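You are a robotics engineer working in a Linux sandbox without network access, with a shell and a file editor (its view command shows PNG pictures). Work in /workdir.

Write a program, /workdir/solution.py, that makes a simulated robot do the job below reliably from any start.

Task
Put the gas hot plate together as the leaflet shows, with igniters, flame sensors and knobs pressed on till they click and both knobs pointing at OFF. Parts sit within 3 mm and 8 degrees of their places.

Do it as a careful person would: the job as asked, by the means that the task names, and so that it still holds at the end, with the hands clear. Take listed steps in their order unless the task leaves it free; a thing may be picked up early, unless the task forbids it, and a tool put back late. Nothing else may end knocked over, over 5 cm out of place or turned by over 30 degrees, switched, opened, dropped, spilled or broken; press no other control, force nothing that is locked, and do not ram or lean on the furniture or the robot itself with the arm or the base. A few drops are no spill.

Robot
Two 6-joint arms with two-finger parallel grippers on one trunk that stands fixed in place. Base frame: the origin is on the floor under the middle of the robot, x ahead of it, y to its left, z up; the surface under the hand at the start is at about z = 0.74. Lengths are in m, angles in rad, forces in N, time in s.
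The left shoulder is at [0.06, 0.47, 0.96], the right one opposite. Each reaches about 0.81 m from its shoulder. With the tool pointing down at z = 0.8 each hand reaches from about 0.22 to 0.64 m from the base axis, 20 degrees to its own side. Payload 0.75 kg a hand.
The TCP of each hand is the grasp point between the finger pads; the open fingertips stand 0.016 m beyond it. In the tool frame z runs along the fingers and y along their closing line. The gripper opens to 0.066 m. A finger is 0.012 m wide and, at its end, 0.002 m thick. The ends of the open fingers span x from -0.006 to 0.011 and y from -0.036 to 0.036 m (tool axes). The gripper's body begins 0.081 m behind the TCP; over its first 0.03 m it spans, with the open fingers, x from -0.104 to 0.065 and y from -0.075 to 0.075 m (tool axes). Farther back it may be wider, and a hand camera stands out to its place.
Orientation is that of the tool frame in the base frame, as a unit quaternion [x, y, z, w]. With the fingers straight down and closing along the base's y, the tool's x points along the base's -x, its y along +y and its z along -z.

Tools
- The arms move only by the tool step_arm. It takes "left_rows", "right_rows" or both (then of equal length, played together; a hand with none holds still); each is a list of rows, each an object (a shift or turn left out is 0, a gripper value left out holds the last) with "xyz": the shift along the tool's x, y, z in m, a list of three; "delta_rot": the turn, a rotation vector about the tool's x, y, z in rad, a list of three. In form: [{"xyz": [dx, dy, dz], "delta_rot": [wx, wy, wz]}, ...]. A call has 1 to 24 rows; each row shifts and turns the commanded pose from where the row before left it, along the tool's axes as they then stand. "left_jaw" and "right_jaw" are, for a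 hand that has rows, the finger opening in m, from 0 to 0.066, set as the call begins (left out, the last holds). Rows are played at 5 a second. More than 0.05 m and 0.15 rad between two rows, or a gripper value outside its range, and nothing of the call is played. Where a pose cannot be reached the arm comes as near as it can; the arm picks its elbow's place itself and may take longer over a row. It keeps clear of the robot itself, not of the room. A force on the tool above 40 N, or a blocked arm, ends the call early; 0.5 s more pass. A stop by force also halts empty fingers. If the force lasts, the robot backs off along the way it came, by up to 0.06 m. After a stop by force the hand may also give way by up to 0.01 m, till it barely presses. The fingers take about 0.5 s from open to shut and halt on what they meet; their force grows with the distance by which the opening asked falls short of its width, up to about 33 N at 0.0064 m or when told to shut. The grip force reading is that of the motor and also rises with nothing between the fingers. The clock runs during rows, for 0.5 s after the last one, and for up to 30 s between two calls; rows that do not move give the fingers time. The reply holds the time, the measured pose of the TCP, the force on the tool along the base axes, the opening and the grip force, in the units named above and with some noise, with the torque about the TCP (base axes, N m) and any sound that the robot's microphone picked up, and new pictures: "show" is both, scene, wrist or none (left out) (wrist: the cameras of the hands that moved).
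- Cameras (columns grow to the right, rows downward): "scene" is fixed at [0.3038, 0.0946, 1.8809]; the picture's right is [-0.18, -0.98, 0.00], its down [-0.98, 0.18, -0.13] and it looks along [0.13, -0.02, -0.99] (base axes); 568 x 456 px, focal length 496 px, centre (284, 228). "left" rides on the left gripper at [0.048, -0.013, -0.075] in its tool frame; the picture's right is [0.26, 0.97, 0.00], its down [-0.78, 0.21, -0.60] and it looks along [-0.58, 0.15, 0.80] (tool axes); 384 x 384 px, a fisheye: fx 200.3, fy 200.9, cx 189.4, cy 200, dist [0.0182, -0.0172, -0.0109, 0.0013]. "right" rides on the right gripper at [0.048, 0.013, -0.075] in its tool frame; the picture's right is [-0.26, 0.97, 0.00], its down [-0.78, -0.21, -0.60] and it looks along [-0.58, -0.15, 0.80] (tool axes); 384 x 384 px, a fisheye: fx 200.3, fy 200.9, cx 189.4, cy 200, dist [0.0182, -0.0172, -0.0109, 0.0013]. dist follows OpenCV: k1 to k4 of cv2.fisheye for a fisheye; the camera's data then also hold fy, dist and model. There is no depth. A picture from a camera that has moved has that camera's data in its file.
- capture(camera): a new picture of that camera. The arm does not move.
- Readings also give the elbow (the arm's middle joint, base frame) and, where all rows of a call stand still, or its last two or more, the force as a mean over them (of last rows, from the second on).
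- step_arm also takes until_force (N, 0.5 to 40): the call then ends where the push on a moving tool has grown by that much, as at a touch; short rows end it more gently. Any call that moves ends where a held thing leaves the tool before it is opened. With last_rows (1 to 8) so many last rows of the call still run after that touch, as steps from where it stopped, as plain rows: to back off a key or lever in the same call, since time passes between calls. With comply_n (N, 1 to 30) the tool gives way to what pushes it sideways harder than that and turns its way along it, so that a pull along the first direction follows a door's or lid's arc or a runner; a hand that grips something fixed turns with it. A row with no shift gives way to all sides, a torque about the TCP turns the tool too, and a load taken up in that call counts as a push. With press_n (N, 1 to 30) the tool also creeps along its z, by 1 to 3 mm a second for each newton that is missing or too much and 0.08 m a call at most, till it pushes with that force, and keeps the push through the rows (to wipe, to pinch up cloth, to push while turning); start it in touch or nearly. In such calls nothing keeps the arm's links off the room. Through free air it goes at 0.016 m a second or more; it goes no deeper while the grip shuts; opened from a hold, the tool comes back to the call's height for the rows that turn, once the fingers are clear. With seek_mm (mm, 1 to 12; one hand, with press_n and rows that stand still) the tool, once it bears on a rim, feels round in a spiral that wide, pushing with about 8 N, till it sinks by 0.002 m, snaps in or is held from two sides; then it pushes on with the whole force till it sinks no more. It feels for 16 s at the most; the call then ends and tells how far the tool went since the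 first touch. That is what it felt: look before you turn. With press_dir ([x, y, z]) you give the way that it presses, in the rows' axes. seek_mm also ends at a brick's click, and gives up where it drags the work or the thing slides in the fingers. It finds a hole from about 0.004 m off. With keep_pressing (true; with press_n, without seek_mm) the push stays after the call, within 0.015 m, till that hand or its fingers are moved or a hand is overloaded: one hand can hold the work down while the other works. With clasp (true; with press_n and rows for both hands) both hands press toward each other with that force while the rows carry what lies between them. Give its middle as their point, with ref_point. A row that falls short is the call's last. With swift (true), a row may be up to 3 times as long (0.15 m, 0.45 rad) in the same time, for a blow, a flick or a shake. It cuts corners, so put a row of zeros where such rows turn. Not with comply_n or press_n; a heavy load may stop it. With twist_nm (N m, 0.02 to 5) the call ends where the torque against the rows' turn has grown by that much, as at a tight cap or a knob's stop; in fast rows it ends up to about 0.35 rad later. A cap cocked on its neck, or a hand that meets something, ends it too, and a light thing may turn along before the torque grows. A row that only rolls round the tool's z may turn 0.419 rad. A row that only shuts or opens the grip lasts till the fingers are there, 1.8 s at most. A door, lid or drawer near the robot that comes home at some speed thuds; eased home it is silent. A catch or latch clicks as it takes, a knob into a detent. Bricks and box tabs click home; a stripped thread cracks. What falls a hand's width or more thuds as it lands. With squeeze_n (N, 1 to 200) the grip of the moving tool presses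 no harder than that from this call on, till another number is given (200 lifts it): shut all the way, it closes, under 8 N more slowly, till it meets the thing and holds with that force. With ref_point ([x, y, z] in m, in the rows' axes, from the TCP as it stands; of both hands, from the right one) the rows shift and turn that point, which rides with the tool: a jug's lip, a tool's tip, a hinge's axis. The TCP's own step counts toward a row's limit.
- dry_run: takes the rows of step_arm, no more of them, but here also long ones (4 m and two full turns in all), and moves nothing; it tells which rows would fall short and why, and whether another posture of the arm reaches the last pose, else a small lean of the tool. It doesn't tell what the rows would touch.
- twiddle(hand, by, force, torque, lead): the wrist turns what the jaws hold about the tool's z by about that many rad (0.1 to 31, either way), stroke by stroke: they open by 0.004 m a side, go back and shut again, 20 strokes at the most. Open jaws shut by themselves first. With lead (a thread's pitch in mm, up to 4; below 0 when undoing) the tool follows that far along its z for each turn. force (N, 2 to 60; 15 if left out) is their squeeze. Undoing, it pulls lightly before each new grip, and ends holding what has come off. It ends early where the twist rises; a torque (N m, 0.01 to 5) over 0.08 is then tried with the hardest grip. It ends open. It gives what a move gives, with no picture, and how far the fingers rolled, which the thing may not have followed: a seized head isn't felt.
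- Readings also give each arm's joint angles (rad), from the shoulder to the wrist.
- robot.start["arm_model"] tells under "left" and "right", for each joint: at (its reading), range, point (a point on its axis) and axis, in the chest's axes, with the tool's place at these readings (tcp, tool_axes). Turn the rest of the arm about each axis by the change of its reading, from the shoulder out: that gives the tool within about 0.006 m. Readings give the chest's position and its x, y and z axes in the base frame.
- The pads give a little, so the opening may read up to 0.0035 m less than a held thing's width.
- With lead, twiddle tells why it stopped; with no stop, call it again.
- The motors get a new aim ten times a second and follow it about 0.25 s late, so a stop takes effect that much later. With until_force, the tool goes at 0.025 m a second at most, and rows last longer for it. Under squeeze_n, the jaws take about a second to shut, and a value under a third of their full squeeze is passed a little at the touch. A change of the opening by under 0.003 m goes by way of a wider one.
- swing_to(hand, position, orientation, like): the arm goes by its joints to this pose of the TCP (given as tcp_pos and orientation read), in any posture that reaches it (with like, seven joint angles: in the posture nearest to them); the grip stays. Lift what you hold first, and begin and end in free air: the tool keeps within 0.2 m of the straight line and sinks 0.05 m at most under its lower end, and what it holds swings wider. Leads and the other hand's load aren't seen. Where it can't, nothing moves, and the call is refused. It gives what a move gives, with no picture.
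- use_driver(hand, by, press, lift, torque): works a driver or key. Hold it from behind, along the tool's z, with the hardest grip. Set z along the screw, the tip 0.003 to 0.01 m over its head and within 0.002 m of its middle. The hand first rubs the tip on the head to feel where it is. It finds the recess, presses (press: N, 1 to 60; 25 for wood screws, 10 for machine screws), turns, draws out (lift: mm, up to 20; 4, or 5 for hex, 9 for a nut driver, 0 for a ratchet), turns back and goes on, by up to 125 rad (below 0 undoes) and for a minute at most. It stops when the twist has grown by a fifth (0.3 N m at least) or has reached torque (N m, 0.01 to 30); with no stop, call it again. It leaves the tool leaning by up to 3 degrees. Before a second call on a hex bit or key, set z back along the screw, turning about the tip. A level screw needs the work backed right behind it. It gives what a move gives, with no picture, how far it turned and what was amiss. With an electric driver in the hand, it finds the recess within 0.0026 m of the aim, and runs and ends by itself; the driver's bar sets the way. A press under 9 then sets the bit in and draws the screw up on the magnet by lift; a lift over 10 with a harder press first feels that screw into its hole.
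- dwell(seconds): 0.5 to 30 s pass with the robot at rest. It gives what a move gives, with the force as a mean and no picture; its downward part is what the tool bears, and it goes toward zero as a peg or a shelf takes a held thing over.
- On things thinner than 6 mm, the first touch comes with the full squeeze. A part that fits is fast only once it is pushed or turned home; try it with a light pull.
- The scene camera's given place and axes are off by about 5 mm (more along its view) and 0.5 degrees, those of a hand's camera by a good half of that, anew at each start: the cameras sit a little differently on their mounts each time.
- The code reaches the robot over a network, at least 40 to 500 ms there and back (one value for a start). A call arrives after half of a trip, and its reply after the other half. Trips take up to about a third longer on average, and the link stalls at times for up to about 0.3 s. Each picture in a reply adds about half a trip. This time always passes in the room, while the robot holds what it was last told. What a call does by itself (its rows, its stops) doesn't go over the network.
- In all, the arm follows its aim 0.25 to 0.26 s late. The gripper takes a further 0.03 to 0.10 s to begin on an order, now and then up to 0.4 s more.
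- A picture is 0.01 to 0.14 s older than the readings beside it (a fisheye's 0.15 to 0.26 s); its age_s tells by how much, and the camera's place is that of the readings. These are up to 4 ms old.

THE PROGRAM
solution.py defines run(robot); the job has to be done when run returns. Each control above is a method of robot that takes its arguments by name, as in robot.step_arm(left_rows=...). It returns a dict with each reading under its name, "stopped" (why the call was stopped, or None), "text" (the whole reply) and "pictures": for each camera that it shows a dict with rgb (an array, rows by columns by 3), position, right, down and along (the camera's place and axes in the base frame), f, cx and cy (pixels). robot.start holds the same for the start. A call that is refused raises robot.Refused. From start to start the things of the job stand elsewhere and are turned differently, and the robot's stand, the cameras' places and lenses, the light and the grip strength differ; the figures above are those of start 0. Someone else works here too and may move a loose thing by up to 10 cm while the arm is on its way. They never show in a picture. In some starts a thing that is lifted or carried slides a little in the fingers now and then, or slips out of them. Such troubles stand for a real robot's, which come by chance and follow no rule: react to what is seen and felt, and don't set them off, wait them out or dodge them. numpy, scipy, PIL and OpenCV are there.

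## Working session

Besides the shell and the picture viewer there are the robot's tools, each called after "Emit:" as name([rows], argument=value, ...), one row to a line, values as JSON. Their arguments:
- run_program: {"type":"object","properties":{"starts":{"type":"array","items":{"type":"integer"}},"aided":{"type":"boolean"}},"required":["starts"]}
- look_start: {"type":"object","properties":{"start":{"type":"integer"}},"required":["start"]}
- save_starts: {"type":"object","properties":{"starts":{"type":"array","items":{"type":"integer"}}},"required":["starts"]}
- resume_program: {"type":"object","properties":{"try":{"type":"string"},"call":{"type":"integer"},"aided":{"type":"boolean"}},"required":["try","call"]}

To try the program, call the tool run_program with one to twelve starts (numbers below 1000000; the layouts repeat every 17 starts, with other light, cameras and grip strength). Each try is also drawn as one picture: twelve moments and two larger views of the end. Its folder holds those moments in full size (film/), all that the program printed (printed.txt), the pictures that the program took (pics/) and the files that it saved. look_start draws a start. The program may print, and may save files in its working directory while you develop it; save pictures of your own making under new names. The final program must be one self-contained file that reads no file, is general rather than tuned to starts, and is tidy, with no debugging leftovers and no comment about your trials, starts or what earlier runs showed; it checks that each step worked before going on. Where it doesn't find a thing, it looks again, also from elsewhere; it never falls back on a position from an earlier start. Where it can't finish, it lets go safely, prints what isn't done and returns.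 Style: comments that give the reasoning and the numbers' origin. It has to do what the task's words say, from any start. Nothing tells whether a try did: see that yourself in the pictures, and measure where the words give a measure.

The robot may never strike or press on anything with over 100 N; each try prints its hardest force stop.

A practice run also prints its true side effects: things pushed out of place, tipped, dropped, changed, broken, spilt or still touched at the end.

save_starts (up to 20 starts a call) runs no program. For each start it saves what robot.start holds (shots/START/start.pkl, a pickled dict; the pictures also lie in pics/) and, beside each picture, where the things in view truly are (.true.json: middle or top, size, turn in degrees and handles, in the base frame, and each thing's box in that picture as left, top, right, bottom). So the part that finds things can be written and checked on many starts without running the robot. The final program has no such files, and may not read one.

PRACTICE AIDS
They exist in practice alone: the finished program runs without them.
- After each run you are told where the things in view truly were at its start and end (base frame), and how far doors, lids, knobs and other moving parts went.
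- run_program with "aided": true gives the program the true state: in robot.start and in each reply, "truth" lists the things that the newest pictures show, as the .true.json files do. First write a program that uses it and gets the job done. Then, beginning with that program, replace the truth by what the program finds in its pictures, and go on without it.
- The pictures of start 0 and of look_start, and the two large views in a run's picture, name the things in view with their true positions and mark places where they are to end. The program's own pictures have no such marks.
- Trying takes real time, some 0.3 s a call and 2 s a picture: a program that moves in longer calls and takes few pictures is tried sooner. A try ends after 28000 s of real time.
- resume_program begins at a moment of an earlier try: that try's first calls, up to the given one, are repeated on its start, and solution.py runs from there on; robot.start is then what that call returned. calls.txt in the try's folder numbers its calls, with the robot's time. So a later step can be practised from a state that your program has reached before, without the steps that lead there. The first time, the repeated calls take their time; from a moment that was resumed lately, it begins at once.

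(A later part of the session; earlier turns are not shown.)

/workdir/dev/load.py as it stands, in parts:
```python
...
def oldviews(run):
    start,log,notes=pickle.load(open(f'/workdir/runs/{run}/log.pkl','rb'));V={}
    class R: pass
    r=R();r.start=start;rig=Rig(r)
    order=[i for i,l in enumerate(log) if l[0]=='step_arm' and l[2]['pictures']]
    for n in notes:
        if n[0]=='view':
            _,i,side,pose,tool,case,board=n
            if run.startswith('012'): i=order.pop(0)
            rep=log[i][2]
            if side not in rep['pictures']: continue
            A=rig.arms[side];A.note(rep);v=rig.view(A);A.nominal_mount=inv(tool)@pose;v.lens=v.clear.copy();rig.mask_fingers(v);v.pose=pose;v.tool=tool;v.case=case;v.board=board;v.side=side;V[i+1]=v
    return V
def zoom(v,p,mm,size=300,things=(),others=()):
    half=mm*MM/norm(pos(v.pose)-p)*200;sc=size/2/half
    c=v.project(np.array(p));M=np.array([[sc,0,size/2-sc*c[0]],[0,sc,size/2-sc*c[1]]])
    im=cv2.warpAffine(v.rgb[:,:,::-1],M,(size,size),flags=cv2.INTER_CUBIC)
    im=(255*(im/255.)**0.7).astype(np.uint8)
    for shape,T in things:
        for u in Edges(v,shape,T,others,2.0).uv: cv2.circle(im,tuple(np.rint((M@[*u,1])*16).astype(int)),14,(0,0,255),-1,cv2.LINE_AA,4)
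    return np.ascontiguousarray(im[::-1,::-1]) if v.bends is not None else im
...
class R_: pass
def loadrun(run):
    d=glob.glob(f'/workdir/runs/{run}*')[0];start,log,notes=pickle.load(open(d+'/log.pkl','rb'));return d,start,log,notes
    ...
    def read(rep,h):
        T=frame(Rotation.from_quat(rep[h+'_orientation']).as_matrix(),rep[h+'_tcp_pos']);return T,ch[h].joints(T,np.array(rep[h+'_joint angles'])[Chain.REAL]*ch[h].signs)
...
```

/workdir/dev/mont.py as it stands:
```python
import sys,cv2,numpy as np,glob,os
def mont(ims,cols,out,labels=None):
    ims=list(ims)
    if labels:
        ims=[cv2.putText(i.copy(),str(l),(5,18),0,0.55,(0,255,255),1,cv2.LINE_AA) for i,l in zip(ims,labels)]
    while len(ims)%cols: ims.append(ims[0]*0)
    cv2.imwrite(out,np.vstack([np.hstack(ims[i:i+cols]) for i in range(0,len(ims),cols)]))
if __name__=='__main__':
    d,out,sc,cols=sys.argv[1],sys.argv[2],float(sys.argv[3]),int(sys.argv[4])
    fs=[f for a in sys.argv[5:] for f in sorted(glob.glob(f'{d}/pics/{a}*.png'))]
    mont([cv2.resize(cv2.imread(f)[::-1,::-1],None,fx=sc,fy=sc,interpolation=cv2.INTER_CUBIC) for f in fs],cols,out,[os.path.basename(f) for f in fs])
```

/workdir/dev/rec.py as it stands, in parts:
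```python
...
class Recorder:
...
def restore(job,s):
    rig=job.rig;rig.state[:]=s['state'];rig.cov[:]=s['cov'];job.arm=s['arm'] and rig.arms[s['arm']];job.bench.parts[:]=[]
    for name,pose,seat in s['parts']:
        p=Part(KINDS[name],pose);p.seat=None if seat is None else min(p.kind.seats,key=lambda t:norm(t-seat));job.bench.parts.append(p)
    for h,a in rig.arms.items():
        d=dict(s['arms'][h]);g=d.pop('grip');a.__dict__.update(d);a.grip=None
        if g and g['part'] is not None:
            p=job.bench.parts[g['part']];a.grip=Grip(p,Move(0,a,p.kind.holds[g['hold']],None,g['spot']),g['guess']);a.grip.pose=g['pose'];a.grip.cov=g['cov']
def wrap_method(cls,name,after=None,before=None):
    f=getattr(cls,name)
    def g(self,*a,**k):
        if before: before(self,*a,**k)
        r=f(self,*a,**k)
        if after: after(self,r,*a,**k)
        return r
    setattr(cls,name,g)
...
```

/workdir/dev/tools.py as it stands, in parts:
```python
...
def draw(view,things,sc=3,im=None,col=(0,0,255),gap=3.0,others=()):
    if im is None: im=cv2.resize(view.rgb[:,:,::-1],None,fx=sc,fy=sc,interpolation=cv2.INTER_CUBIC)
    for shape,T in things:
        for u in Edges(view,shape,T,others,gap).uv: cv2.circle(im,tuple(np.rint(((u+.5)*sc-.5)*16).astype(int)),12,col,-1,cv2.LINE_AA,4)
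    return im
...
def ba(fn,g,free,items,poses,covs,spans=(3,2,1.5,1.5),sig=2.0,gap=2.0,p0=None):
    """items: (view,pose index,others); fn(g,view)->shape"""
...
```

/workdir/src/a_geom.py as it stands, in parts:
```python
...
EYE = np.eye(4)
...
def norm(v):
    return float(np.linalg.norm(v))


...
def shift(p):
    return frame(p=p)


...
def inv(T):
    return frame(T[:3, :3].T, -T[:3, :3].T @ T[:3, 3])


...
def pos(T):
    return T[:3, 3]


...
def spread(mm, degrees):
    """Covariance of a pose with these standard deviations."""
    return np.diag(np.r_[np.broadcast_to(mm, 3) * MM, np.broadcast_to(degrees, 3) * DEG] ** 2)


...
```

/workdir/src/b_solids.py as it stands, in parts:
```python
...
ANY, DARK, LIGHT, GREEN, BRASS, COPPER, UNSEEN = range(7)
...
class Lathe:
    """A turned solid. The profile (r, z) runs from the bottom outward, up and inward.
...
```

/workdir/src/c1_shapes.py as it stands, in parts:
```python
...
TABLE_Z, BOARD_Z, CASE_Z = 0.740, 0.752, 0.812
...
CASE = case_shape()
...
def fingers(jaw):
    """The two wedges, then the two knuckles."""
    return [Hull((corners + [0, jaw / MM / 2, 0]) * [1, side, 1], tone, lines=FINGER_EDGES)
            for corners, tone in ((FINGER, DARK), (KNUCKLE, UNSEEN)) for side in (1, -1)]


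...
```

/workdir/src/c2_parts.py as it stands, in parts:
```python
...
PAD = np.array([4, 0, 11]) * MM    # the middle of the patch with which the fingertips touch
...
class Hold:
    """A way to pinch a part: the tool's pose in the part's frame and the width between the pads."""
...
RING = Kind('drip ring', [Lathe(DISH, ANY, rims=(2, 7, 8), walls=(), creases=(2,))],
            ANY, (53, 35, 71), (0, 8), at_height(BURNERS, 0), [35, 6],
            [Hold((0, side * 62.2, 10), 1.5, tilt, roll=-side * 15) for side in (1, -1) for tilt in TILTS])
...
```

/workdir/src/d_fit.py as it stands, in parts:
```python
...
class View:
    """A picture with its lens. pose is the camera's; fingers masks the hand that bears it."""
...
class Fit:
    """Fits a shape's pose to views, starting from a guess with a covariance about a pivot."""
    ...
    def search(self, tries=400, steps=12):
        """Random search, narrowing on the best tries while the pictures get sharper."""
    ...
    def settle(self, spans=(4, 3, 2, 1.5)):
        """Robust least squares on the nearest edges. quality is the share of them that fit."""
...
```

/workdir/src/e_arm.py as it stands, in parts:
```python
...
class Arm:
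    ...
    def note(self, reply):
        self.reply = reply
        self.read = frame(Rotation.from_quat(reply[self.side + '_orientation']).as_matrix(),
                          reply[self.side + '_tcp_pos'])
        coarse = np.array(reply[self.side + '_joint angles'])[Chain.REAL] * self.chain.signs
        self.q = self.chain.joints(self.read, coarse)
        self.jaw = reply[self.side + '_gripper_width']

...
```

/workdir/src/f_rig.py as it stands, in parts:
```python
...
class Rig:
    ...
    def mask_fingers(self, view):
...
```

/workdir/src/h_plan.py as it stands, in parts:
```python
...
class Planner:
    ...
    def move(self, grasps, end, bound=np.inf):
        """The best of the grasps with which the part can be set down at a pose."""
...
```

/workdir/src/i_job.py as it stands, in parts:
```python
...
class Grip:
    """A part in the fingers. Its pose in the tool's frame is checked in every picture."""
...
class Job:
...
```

```bash
cd /workdir; cat >> dev/load.py <<'E'
from PIL import Image
import copy as _copy
class Run:
    """offline access to a recorded run: r.at(call) -> (job with the state after that look, view)"""
    def __init__(s,run):
        s.d,s.start,s.log,s.notes=loadrun(run);fs=sorted(glob.glob(s.d+'/pics/*.png'),key=lambda f:int(os.path.basename(f).split('_')[0]))
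        def pic(f): return {**json.load(open(f[:-3]+'json')),'rgb':np.array(Image.open(f).convert('RGB'))}
        s.pic=pic;first=[f for f in fs if '/000_' in f];need=[(i+1,c) for i,l in enumerate(s.log) for c in l[2]['pictures']]
        s.start['pictures']={f.split('_')[-1][:-4]:pic(f) for f in first};rest=fs[len(fs)-len(need):]
        s.files=dict(zip(need,rest));s.looks={n[1]:n for n in s.notes if n[0]=='look'}
        for c in ('left','right'):
            if c not in s.start['pictures']: s.start['pictures'][c]=pic([f for f in glob.glob('/workdir/start0/pics/000_%s.png'%c)][0])
    def reply(s,i):
        r=dict(s.log[i-1][2]);r['pictures']={c:{**p,'rgb':s.pic(s.files[i,c])['rgb']} for c,p in r['pictures'].items()};return r
    def at(s,i):
        r=R_();r.start=s.start;job=Job(r);n=s.looks[i];restore(job,_copy.deepcopy(n[4]));a=job.rig.arms[n[2]];a.note(s.reply(i))
        v=View(a.reply['pictures'][a.side]);v.hand,v.q,v.jaw,v.pose=a,a.q,a.jaw,n[3];job.rig.mask_fingers(v);return job,v
    def show(s,calls,out='/tmp/p.png',mm=None,size=500,cols=3,point=None):
        ims=[]
        for i in calls:
            job,v=s.at(i);a=v.hand;v.clear=v.lens;F=(fingers(v.jaw),a.pose)
            things=[(p.kind.shape,p.pose) for p in job.bench.parts];p=at(a.pose,PAD) if point is None else point
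            if mm: im=zoom(v,p,mm,size,things+[(CASE,job.rig.case),(F[0][:2],F[1])],things+[F,(CASE[:2],job.rig.case)])
            else: im=np.ascontiguousarray(draw(v,things+[(CASE,job.rig.case),(F[0][:2],F[1])],size/384,others=things+[F,(CASE[:2],job.rig.case)])[::-1,::-1])
            ims.append(im)
        mont(ims,min(cols,len(ims)),out,calls)
_r=open('/workdir/dev/rec.py').read();exec(_r[_r.index('KINDS='):_r.index('def wrap_method')])
E
python3 -c "
exec(open('dev/load.py').read())
Run('013').show([135,140,152,165,170,178],size=640)"
```

```text
(no output)
```

View /tmp/p.png

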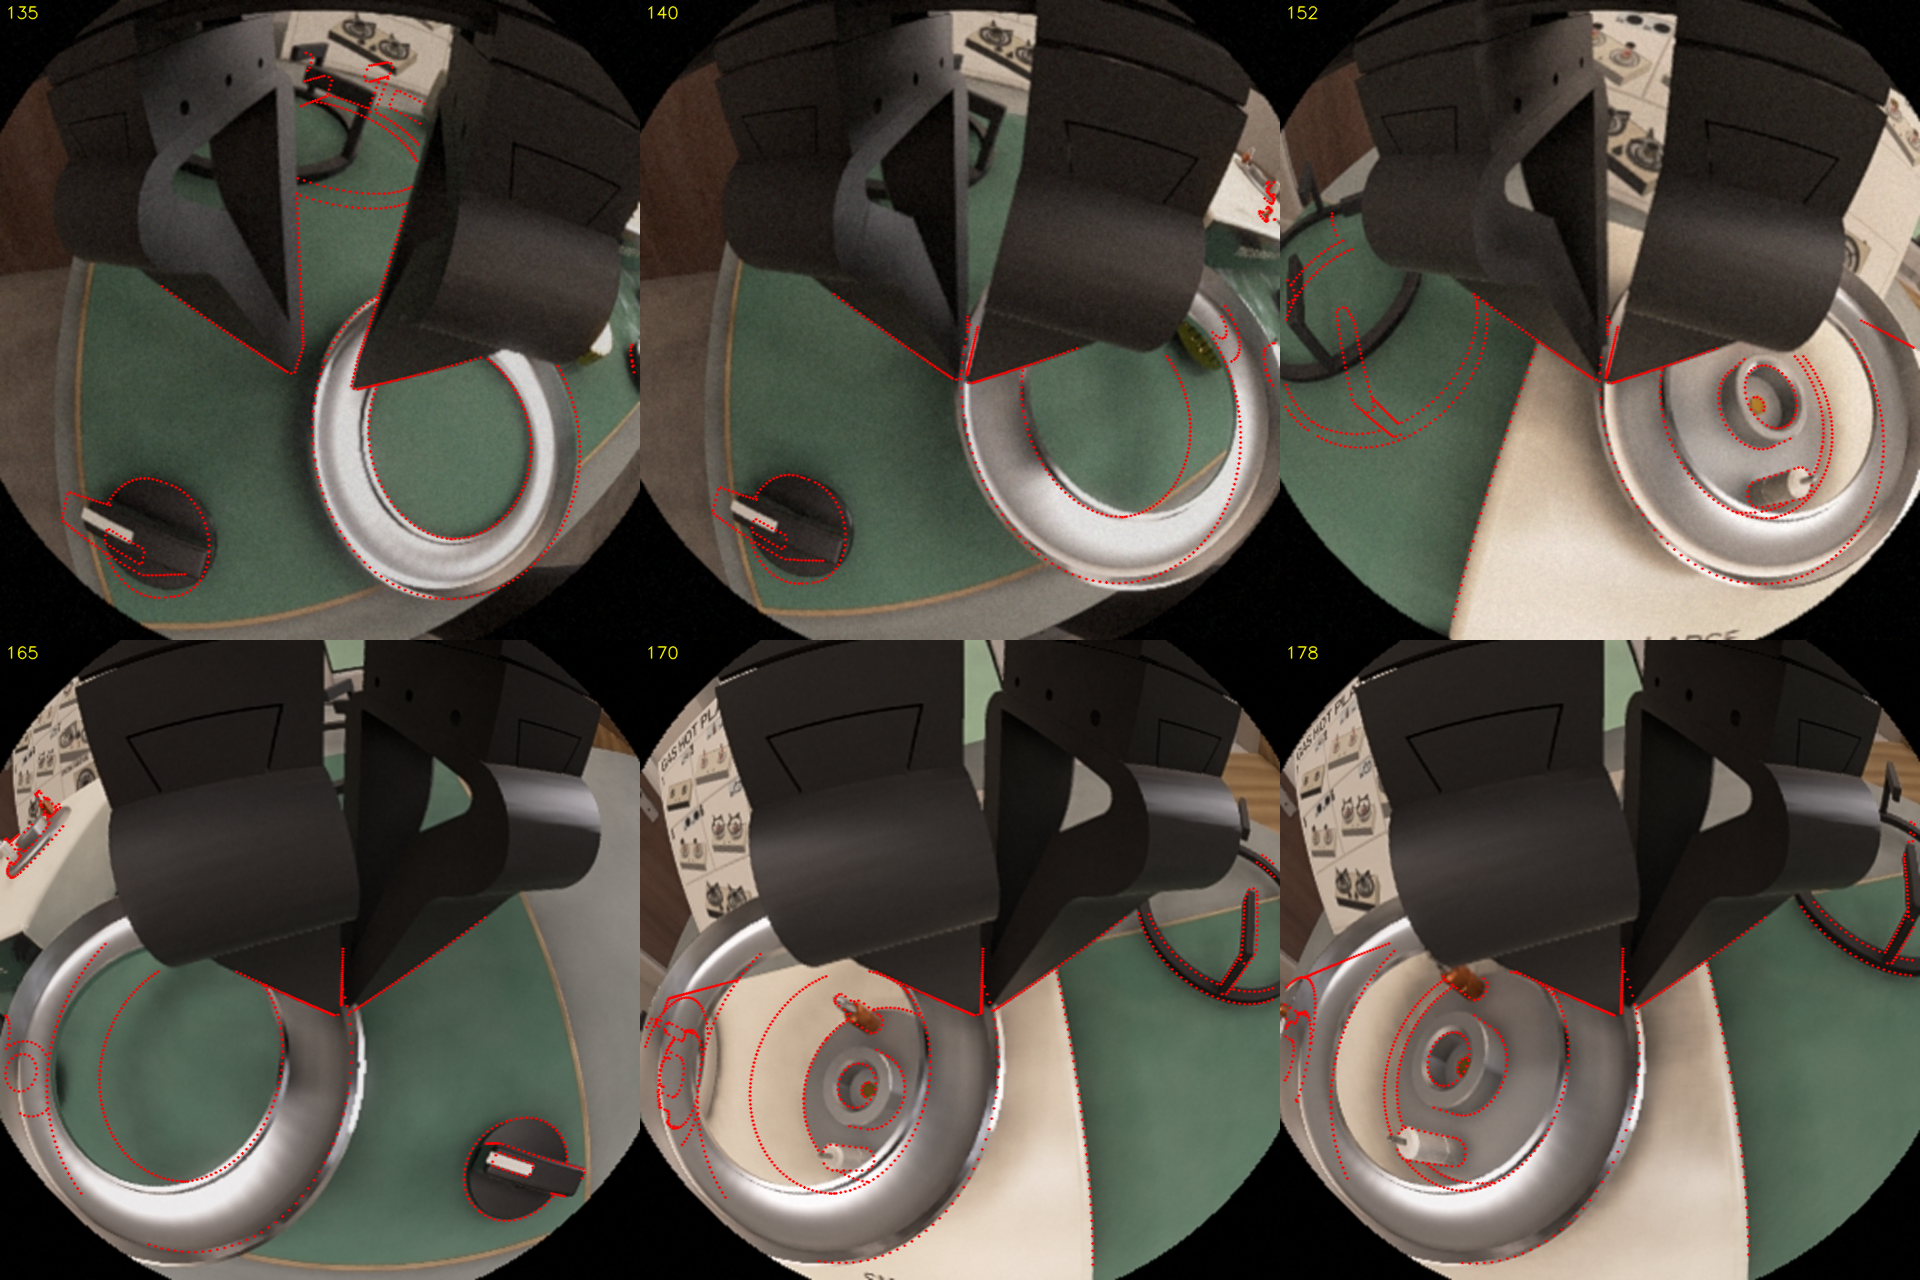

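```bash
cd /workdir; cat > /tmp/a.py <<'E'
exec(open('dev/load.py').read())
r=Run('013');ims=[]
for calls in ([140,141,145,148,152],[165,166,170,174,178]):
    vs=[]
    for i in calls:
        job,v=r.at(i);g=v.hand.grip;v.pose,v.clear=v.hand.mount,v.lens;vs.append(v)
    side=np.sign(pos(g.move.hold.pose)[1]);h=Hold((0,side*62.2,10),1.5,0)
    for v in vs:
        f=Fit([v],RING.shape,inv(h.pose),spread(3,5),[(fingers(v.jaw),EYE)],PAD).search().settle()
        T=inv(f.pose)@shift(PAD);print('q%.2f'%f.quality,'pad r,z',np.hypot(*pos(T)[:2])*1e3,T[2,3]*1e3,'y axis z',np.degrees(T[2,1]),'x axis z',np.degrees(T[2,0]))
    ims.append(np.ascontiguousarray(draw(v,[(RING.shape,f.pose)],2.3,others=[(fingers(v.jaw),EYE)])[::-1,::-1]))
mont(ims,2,'/tmp/p.png')
E
python3 /tmp/a.py
```

```text
q0.65 pad r,z 63.11311046018045 9.276120546720286 y axis z -0.772117005726586 x axis z 2.0174267816415448
q0.59 pad r,z 62.564948770893984 10.156880079771897 y axis z -1.272118442046084 x axis z 0.3011813697575374
q0.44 pad r,z 62.71026956614921 8.287504851758019 y axis z -2.618918306461729 x axis z 2.6856052151241343
q0.49 pad r,z 63.123140712284766 7.6460156776081405 y axis z -3.2430167281087905 x axis z 3.9759606557317446
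q0.84 pad r,z 62.316196893896795 14.976491435037573 y axis z 1.0214347432079867 x axis z 0.14772285343314
q0.79 pad r,z 60.45651139064633 8.541472499346618 y axis z 1.029141048785607 x axis z -2.4387313197798988
q0.77 pad r,z 61.22257922456821 11.017810926910341 y axis z 0.36031087234004183 x axis z -0.9267853884608052
q0.69 pad r,z 61.33147063196738 11.693979893554507 y axis z 0.15703258502631187 x axis z -0.7301252680402096
q0.83 pad r,z 62.011027665091646 12.827871437985857 y axis z -0.07374312550535765 x axis z -0.01844812764657718
q0.83 pad r,z 61.97606937088768 13.046806657453725 y axis z -0.2087022986941745 x axis z -0.00789001139237363
```

View /tmp/p.png

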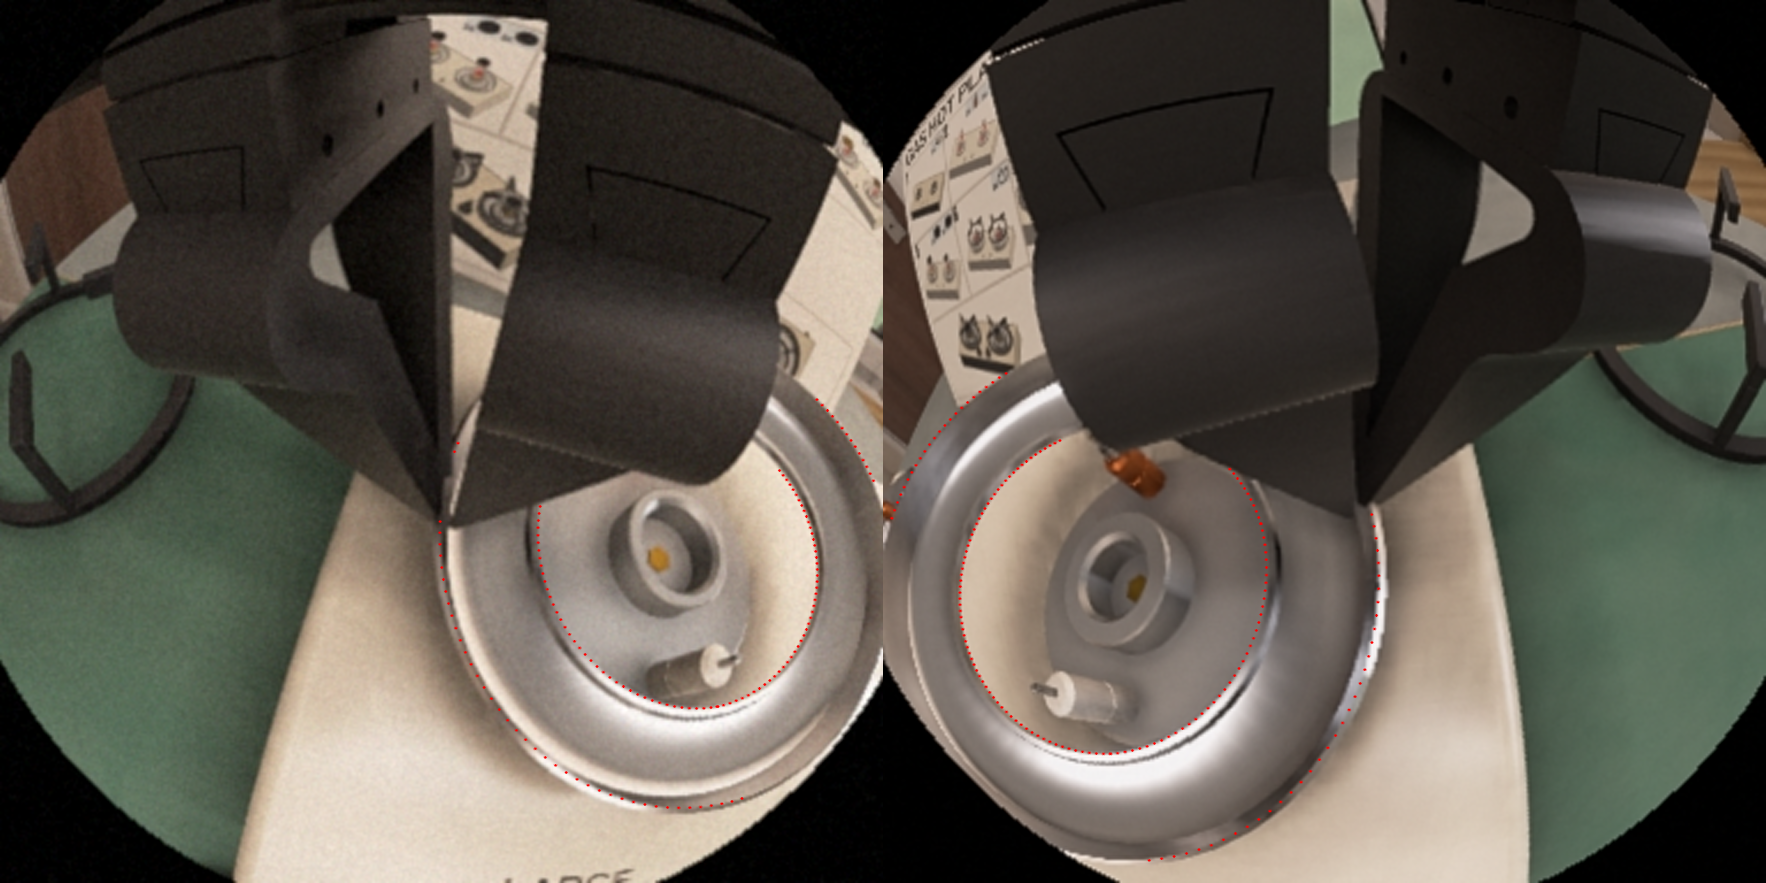

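```bash
cd /workdir; cat > /tmp/a.py <<'E'
exec(open('dev/load.py').read())
r=Run('013');ims=[]
for i,box in ((135,(130,130,330,330)),(160,(60,130,260,330)),(166,(100,160,300,360)),(141,(80,160,280,360)),(156,(0,0,384,384)),(131,(0,0,384,384))):
    job,v=r.at(i);im=v.rgb[::-1,::-1,::-1][box[1]:box[3],box[0]:box[2]];ims.append(cv2.resize(im,(600,600),interpolation=cv2.INTER_CUBIC))
mont(ims,3,'/tmp/p.png')
E
python3 /tmp/a.py; grep -o '"name": "chrome drip ring[^}]*' shots/2/pics/*scene.true.json | head -2
```

```text
"name": "chrome drip ring", "centre": [0.331, 0.245, 0.759], "size": [0.128, 0.125, 0.014], "yaw": 92.0, "tilt": 0, "foot_top_z": [0.752, 0.766], "box": [137, 240, 199, 299]
"name": "chrome drip ring", "centre": [0.36, -0.32, 0.759], "size": [0.128, 0.125, 0.014], "yaw": -90.0, "tilt": 0, "foot_top_z": [0.752, 0.766], "box": [408, 270, 471, 331]
```

View /tmp/p.png

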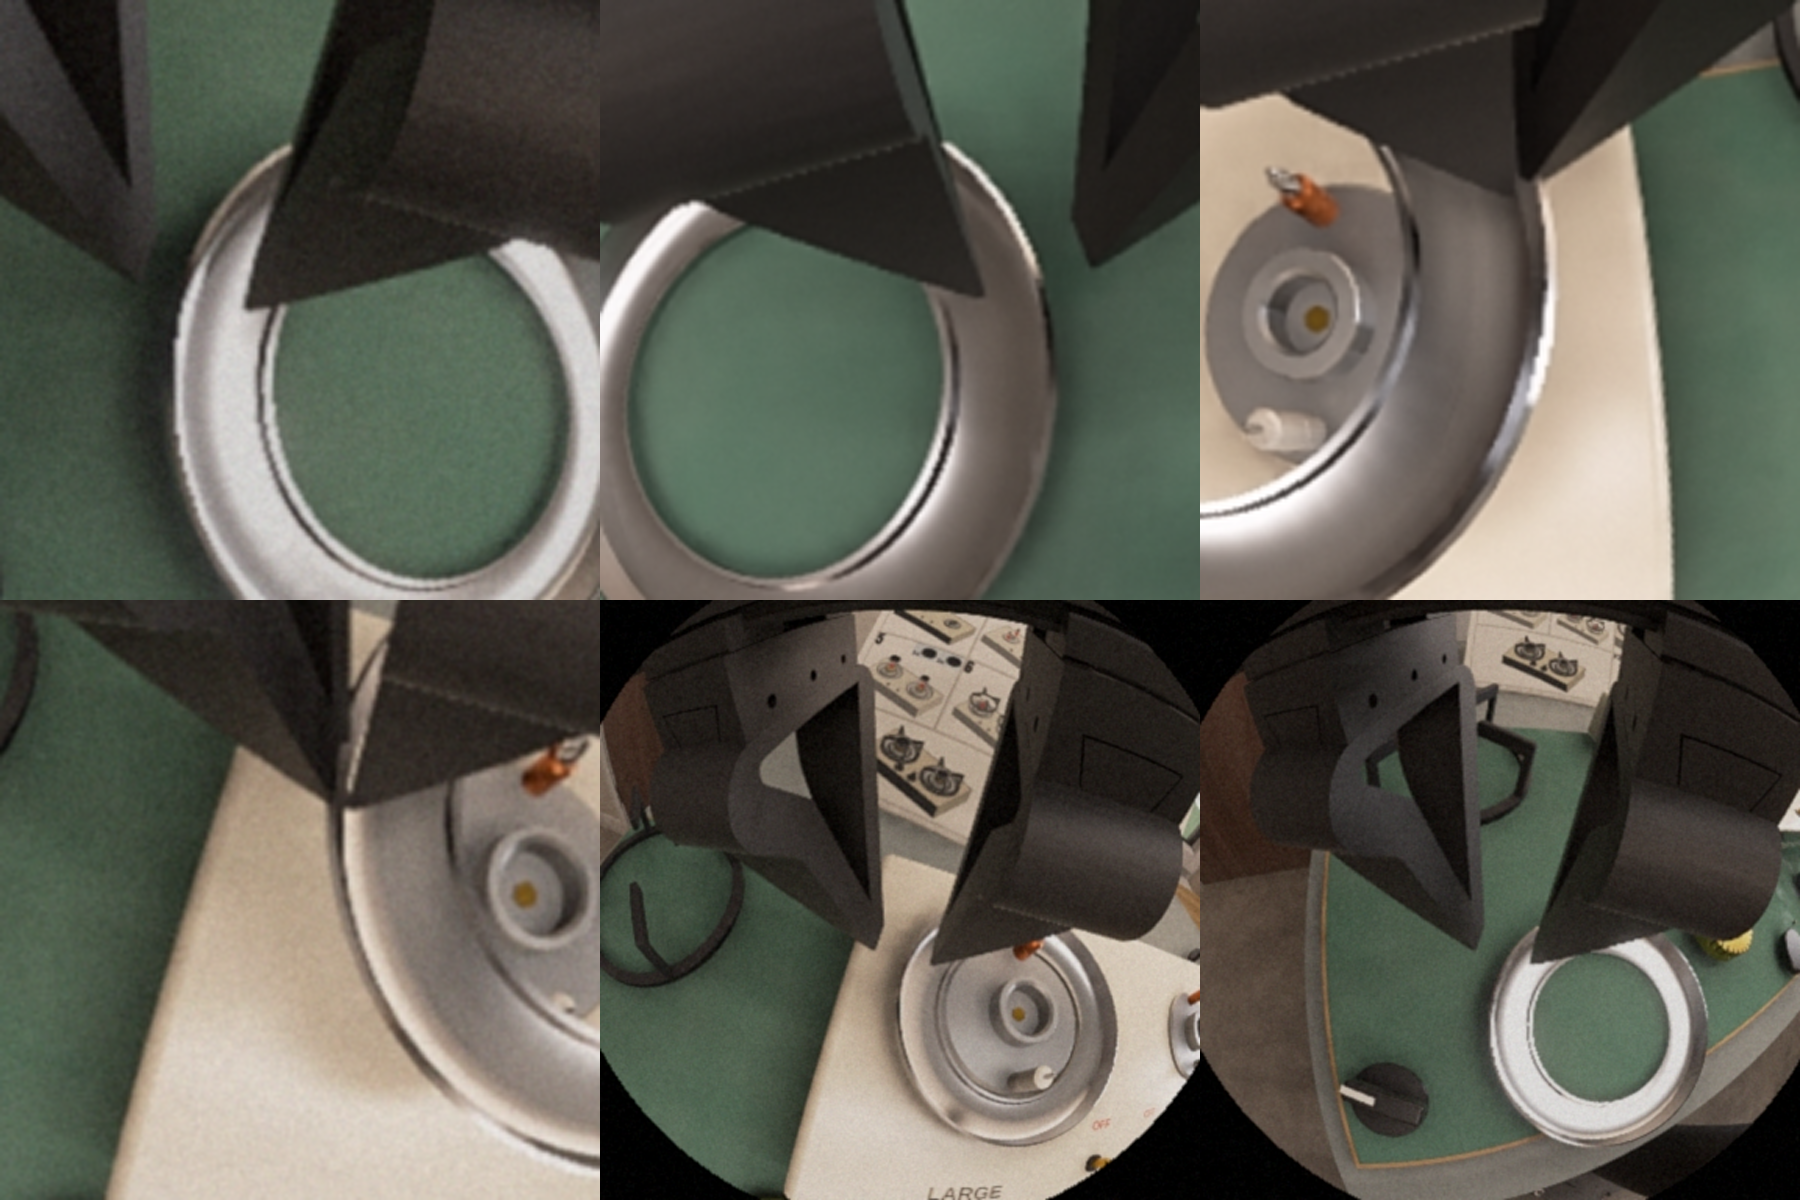

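```bash
cd /workdir; sed -n 30,50p dev/tools.py; cat > /tmp/a.py <<'E'
exec(open('dev/load.py').read())
r=Run('013');items=[];poses=[];covs=[]
def ring(g,v=None,tone=ANY):
    R,b,h,hz,r0=g['R'],g['b'],g['h'],g['hz'],g['r0'];top=g['top']
    P=[(h,0),(r0,0),(R-2*b,top-2*b),(R-.3*b,top-1.7*b),(R,top-b),(R-.3*b,top-.3*b),(R-b,top),(R-2*b,top-b),(r0-1.5,1.5),(h+2,1.5),(h+1,hz+1),(h,hz),(h,0),(r0,0)]
    return [Lathe(P,ANY,rims=(1,3,4,5,6,11,12),walls=())]
for i in (131,135,158,160):
    job,v=r.at(i);p=min(job.bench.parts,key=lambda p:norm(p.middle-pos(v.hand.pose))+(p.kind is not RING))
    items.append((v,len(poses),[]));poses.append(shift([*pos(p.pose)[:2],BOARD_Z]) if i in(131,158) else poses[-1]);covs.append(spread((3,3,.3),(.2,.2,1)))
for calls in ([140,141,145,148,152],[165,166,170,174,178]):
    for i in calls:
        job,v=r.at(i);g=v.hand.grip;v.pose,v.clear=v.hand.mount,v.lens;items.append((v,len(poses),[(fingers(v.jaw),EYE)]))
    side=np.sign(pos(g.move.hold.pose)[1]);poses.append(inv(Hold((0,side*62.2,11),1.5,0).pose));covs.append(spread(3,(1,3,3)))
g=dict(R=64.5,b=1.2,h=42,hz=3,r0=58,top=14)
poses=[Fit([v for v,k,o in items if k==j],ring(g),poses[j],covs[j],[o for v,k,o in items if k==j][0]).search().pose for j in range(len(poses))]
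g,poses=ba(ring,g,['R','h','hz','top','r0'],items,poses,covs,spans=(3,3,2,1.5,1.5))[:2];print(g)
for T in poses[-2:]:
    T=inv(T)@shift(PAD);print('pad r,z',np.hypot(*pos(T)[:2])*1e3,T[2,3]*1e3,'y axis z',np.degrees(T[2,1]),'x axis z',np.degrees(T[2,0]))
ims=[]
for v,k,o in items:
    f=Fit([v],ring(g),poses[k],spread(.01,.01),o).settle((1.5,));print('%.2f'%f.quality,end=' ')
    ims.append(np.ascontiguousarray(draw(v,[(ring(g),poses[k])],3,others=o,gap=5)[::-1,::-1][450:1130]))
mont([ims[k][:,a:a+700] for k,a in ((1,450),(3,100),(5,450),(8,450),(10,0),(13,0))],3,'/tmp/p.png')
E
python3 /tmp/a.py
```

```text
            sl=slice(n+6*i,n+6*i+6);W=np.linalg.inv(covs[i] if isinstance(covs,list) else covs);H[sl,sl]+=W;b[sl]+=W@between(poses[i],p0[i])
        for v,i,others in items:
            T=poses[i];e=Edges(v,fn(g,v),T,others,gap)
            if not e.count: continue
            e.measure(span);Jm=np.zeros((e.count,n+6*m))
            for a,k in enumerate(free): Jm[:,a]=-(resid(e,fn({**g,k:g[k]+0.05},v),T)-resid(e,fn({**g,k:g[k]-0.05},v),T))/0.1
            Jm[np.abs(Jm)>10]=0
            u,Jp=e.motion(T,pos(T));Jm[:,n+6*i:n+6*i+6]=np.einsum('ij,ijk->ik',e.out,Jp)
            r=((e.found-e.uv)*e.out).sum(1);w=e.weight/(1+(r/(0.45*span))**2)**2*4
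            H+=Jm.T@(Jm*w[:,None]);b+=Jm.T@(w*r);tot+=(w*r*r).sum();cnt+=w.sum()
        d=np.linalg.solve(H,b);sd=np.sqrt(np.diag(np.linalg.inv(H)))
        for a,k in enumerate(free): g[k]+=d[a]
        poses=[moved(T,d[n+6*i:n+6*i+6]) for i,T in enumerate(poses)]
        print('span',span,'rms',round(np.sqrt(tot/cnt),3),'n',int(cnt/4))
    print(' '.join(f'{k}={g[k]:.2f}({sd[a]:.2f})' for a,k in enumerate(free)))
    return g,poses
span 3 rms 0.563 n 1677
span 3 rms 0.513 n 1773
span 2 rms 0.384 n 1568
span 1.5 rms 0.3 n 1455
span 1.5 rms 0.28 n 1525
R=64.77(0.09) h=42.00(0.06) hz=3.23(0.17) top=13.53(0.05) r0=58.00(2.00)
{'R': np.float64(64.77348525254402), 'b': 1.2, 'h': np.float64(41.99761076338263), 'hz': np.float64(3.231666059031422), 'r0': np.float64(58.0), 'top': np.float64(13.533832957379534)}
pad r,z 64.64520006743028 16.304054072666702 y axis z 0.3963220651022577 x axis z 1.8856502018538601
pad r,z 61.312431627918386 11.44011724032809 y axis z 0.19357882006948132 x axis z -0.7600664804815151
0.87 0.53 0.86 0.75 0.69 0.73 0.76 0.78 0.78 0.80 0.84 0.84 0.88 0.87 
```

View /tmp/p.png

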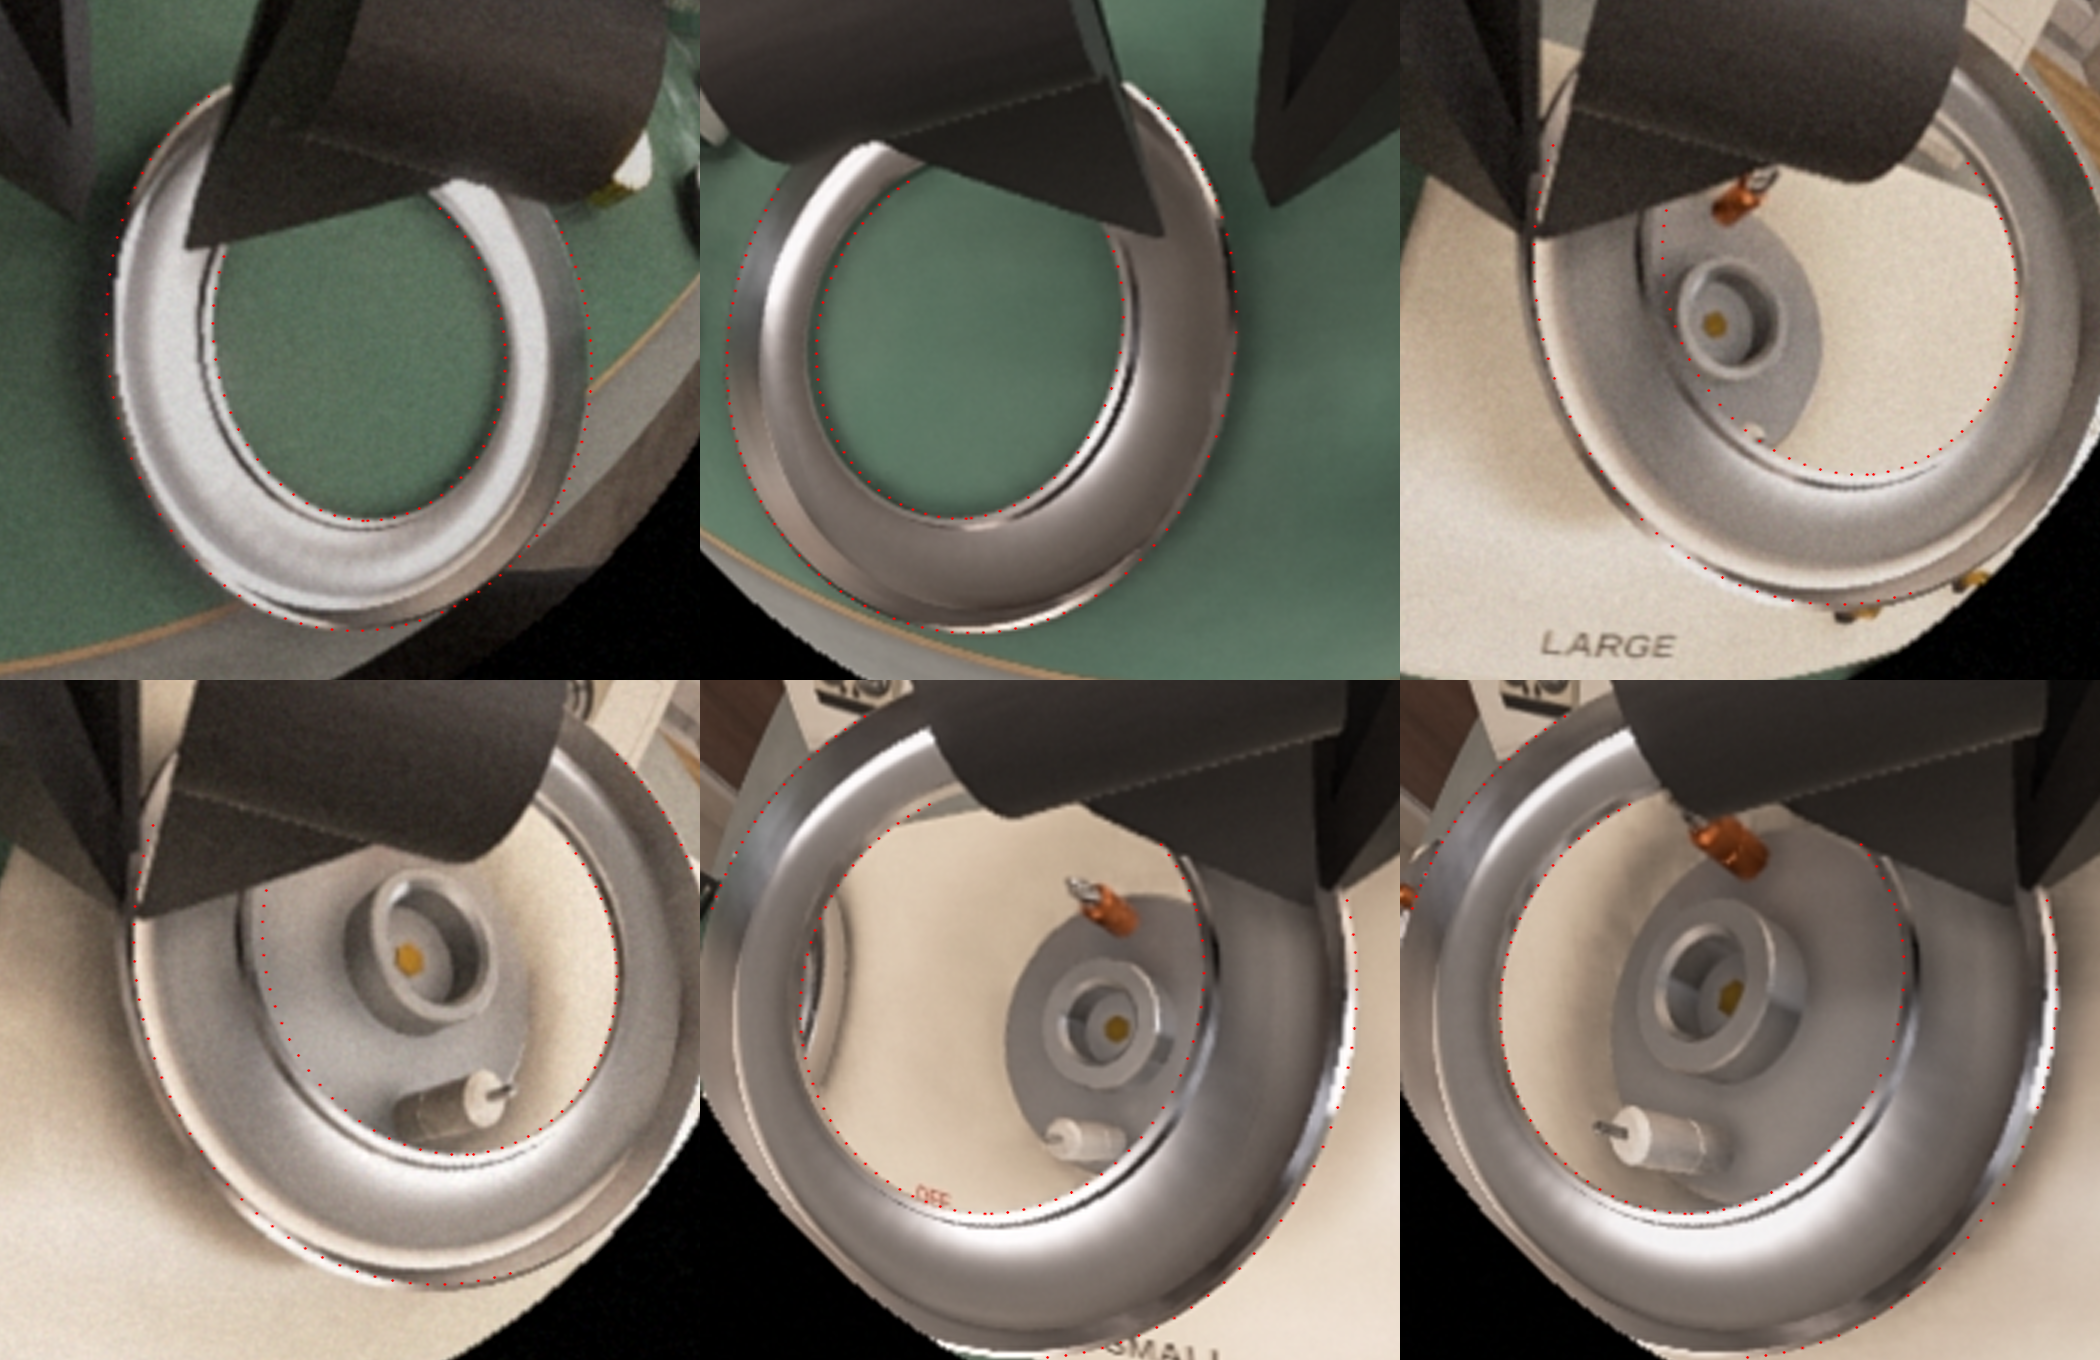

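```bash
cd /workdir; cat > /tmp/a.py <<'E'
exec(open('dev/load.py').read())
r=Run('013');items=[];poses=[];covs=[]
def ring(g,v=None,tone=ANY):
    R,h,hz,top,ri,zi,rl,zl=(g[k] for k in 'R h hz top ri zi rl zl'.split())
    P=[(h,0),(59,0),(R,top-1.3),(R-1,top),(ri,zi),(57,1.5),(rl+1,1.5),(rl,zl),(h,hz),(h,0),(59,0)]
    return [Lathe(P,ANY,rims=(1,2,3,8,9),walls=(),creases=(4,7))]
for i in (131,158,160):
    job,v=r.at(i);p=min(job.bench.parts,key=lambda p:norm(p.middle-pos(v.hand.pose))+(p.kind is not RING))
    items.append((v,len(poses),[]));poses.append(shift([*pos(p.pose)[:2],BOARD_Z]));covs.append(spread((3,3,.3),(.2,.2,1)))
for calls in ([140,141,145,148,152],[165,166,170,174,178]):
    for i in calls:
        job,v=r.at(i);g=v.hand.grip;v.pose,v.clear=v.hand.mount,v.lens;items.append((v,len(poses),[(fingers(v.jaw),EYE)]))
    side=np.sign(pos(g.move.hold.pose)[1]);poses.append(inv(Hold((0,side*61.7,11.5),1.5,0).pose));covs.append(spread((3,.5,1),(1,2,3)))
g=dict(R=64.5,h=42,hz=3.2,top=13.8,ri=62.3,zi=13,rl=43.7,zl=3.4)
poses=[Fit([v for v,k,o in items if k==j],ring(g),poses[j],covs[j],[o for v,k,o in items if k==j][0],PAD if j>2 else None).search().pose for j in range(len(poses))]
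g,poses=ba(ring,g,list(g),items,poses,covs,spans=(3,2,1.5,1.5),sig=.7)[:2]
def rep(T):
    T=inv(T)@shift(PAD);return np.array([np.hypot(*pos(T)[:2])*1e3,T[2,3]*1e3,np.degrees(T[2,1]),np.degrees(T[2,0])])
for T in poses[-2:]: print(rep(T))
ims=[]
for v,k,o in items:
    f=Fit([v],ring(g),poses[k],spread(.01,.01),o).settle((1.5,));print('%.2f'%f.quality,end=' ')
    if k>2:
        f=Fit([v],ring(g),poses[k],Grip.SLID,o,PAD).search().settle();print('%.2f'%f.quality,rep(f.pose))
    ims.append(np.ascontiguousarray(draw(v,[(ring(g),poses[k])],3,others=o,gap=5)[::-1,::-1][450:1130]))
mont([ims[k][:,a:a+700] for k,a in ((4,450),(9,0))],2,'/tmp/p.png')
E
python3 /tmp/a.py
```

```text
span 3 rms 0.675 n 2521
span 2 rms 0.462 n 2322
span 1.5 rms 0.368 n 2054
span 1.5 rms 0.358 n 2112
R=64.38(0.09) h=41.85(0.06) hz=2.57(0.04) top=13.68(0.05) ri=62.59(0.09) zi=14.20(0.05) rl=43.50(0.06) zl=2.91(0.06)
[62.6  17.4   1.78  2.  ]
[61.14  9.97  0.26 -2.12]
0.74 0.76 0.70 0.70 0.70 [62.52 17.37  1.74  2.26]
0.75 0.75 [62.63 17.72  1.93  1.96]
0.78 0.66 [63.92 18.63  1.93  1.63]
0.77 0.76 [62.67 18.29  2.16  2.04]
0.83 0.65 [62.63 25.8   5.79  0.75]
0.71 0.71 [61.07 10.39 -0.28 -2.54]
0.67 0.68 [60.98 17.12 -2.41  2.55]
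0.69 0.66 [60.63 15.1  -1.96  0.41]
0.69 0.66 [60.81 13.87 -1.31  0.88]
0.69 0.64 [60.92 13.6  -1.15  1.14]
```

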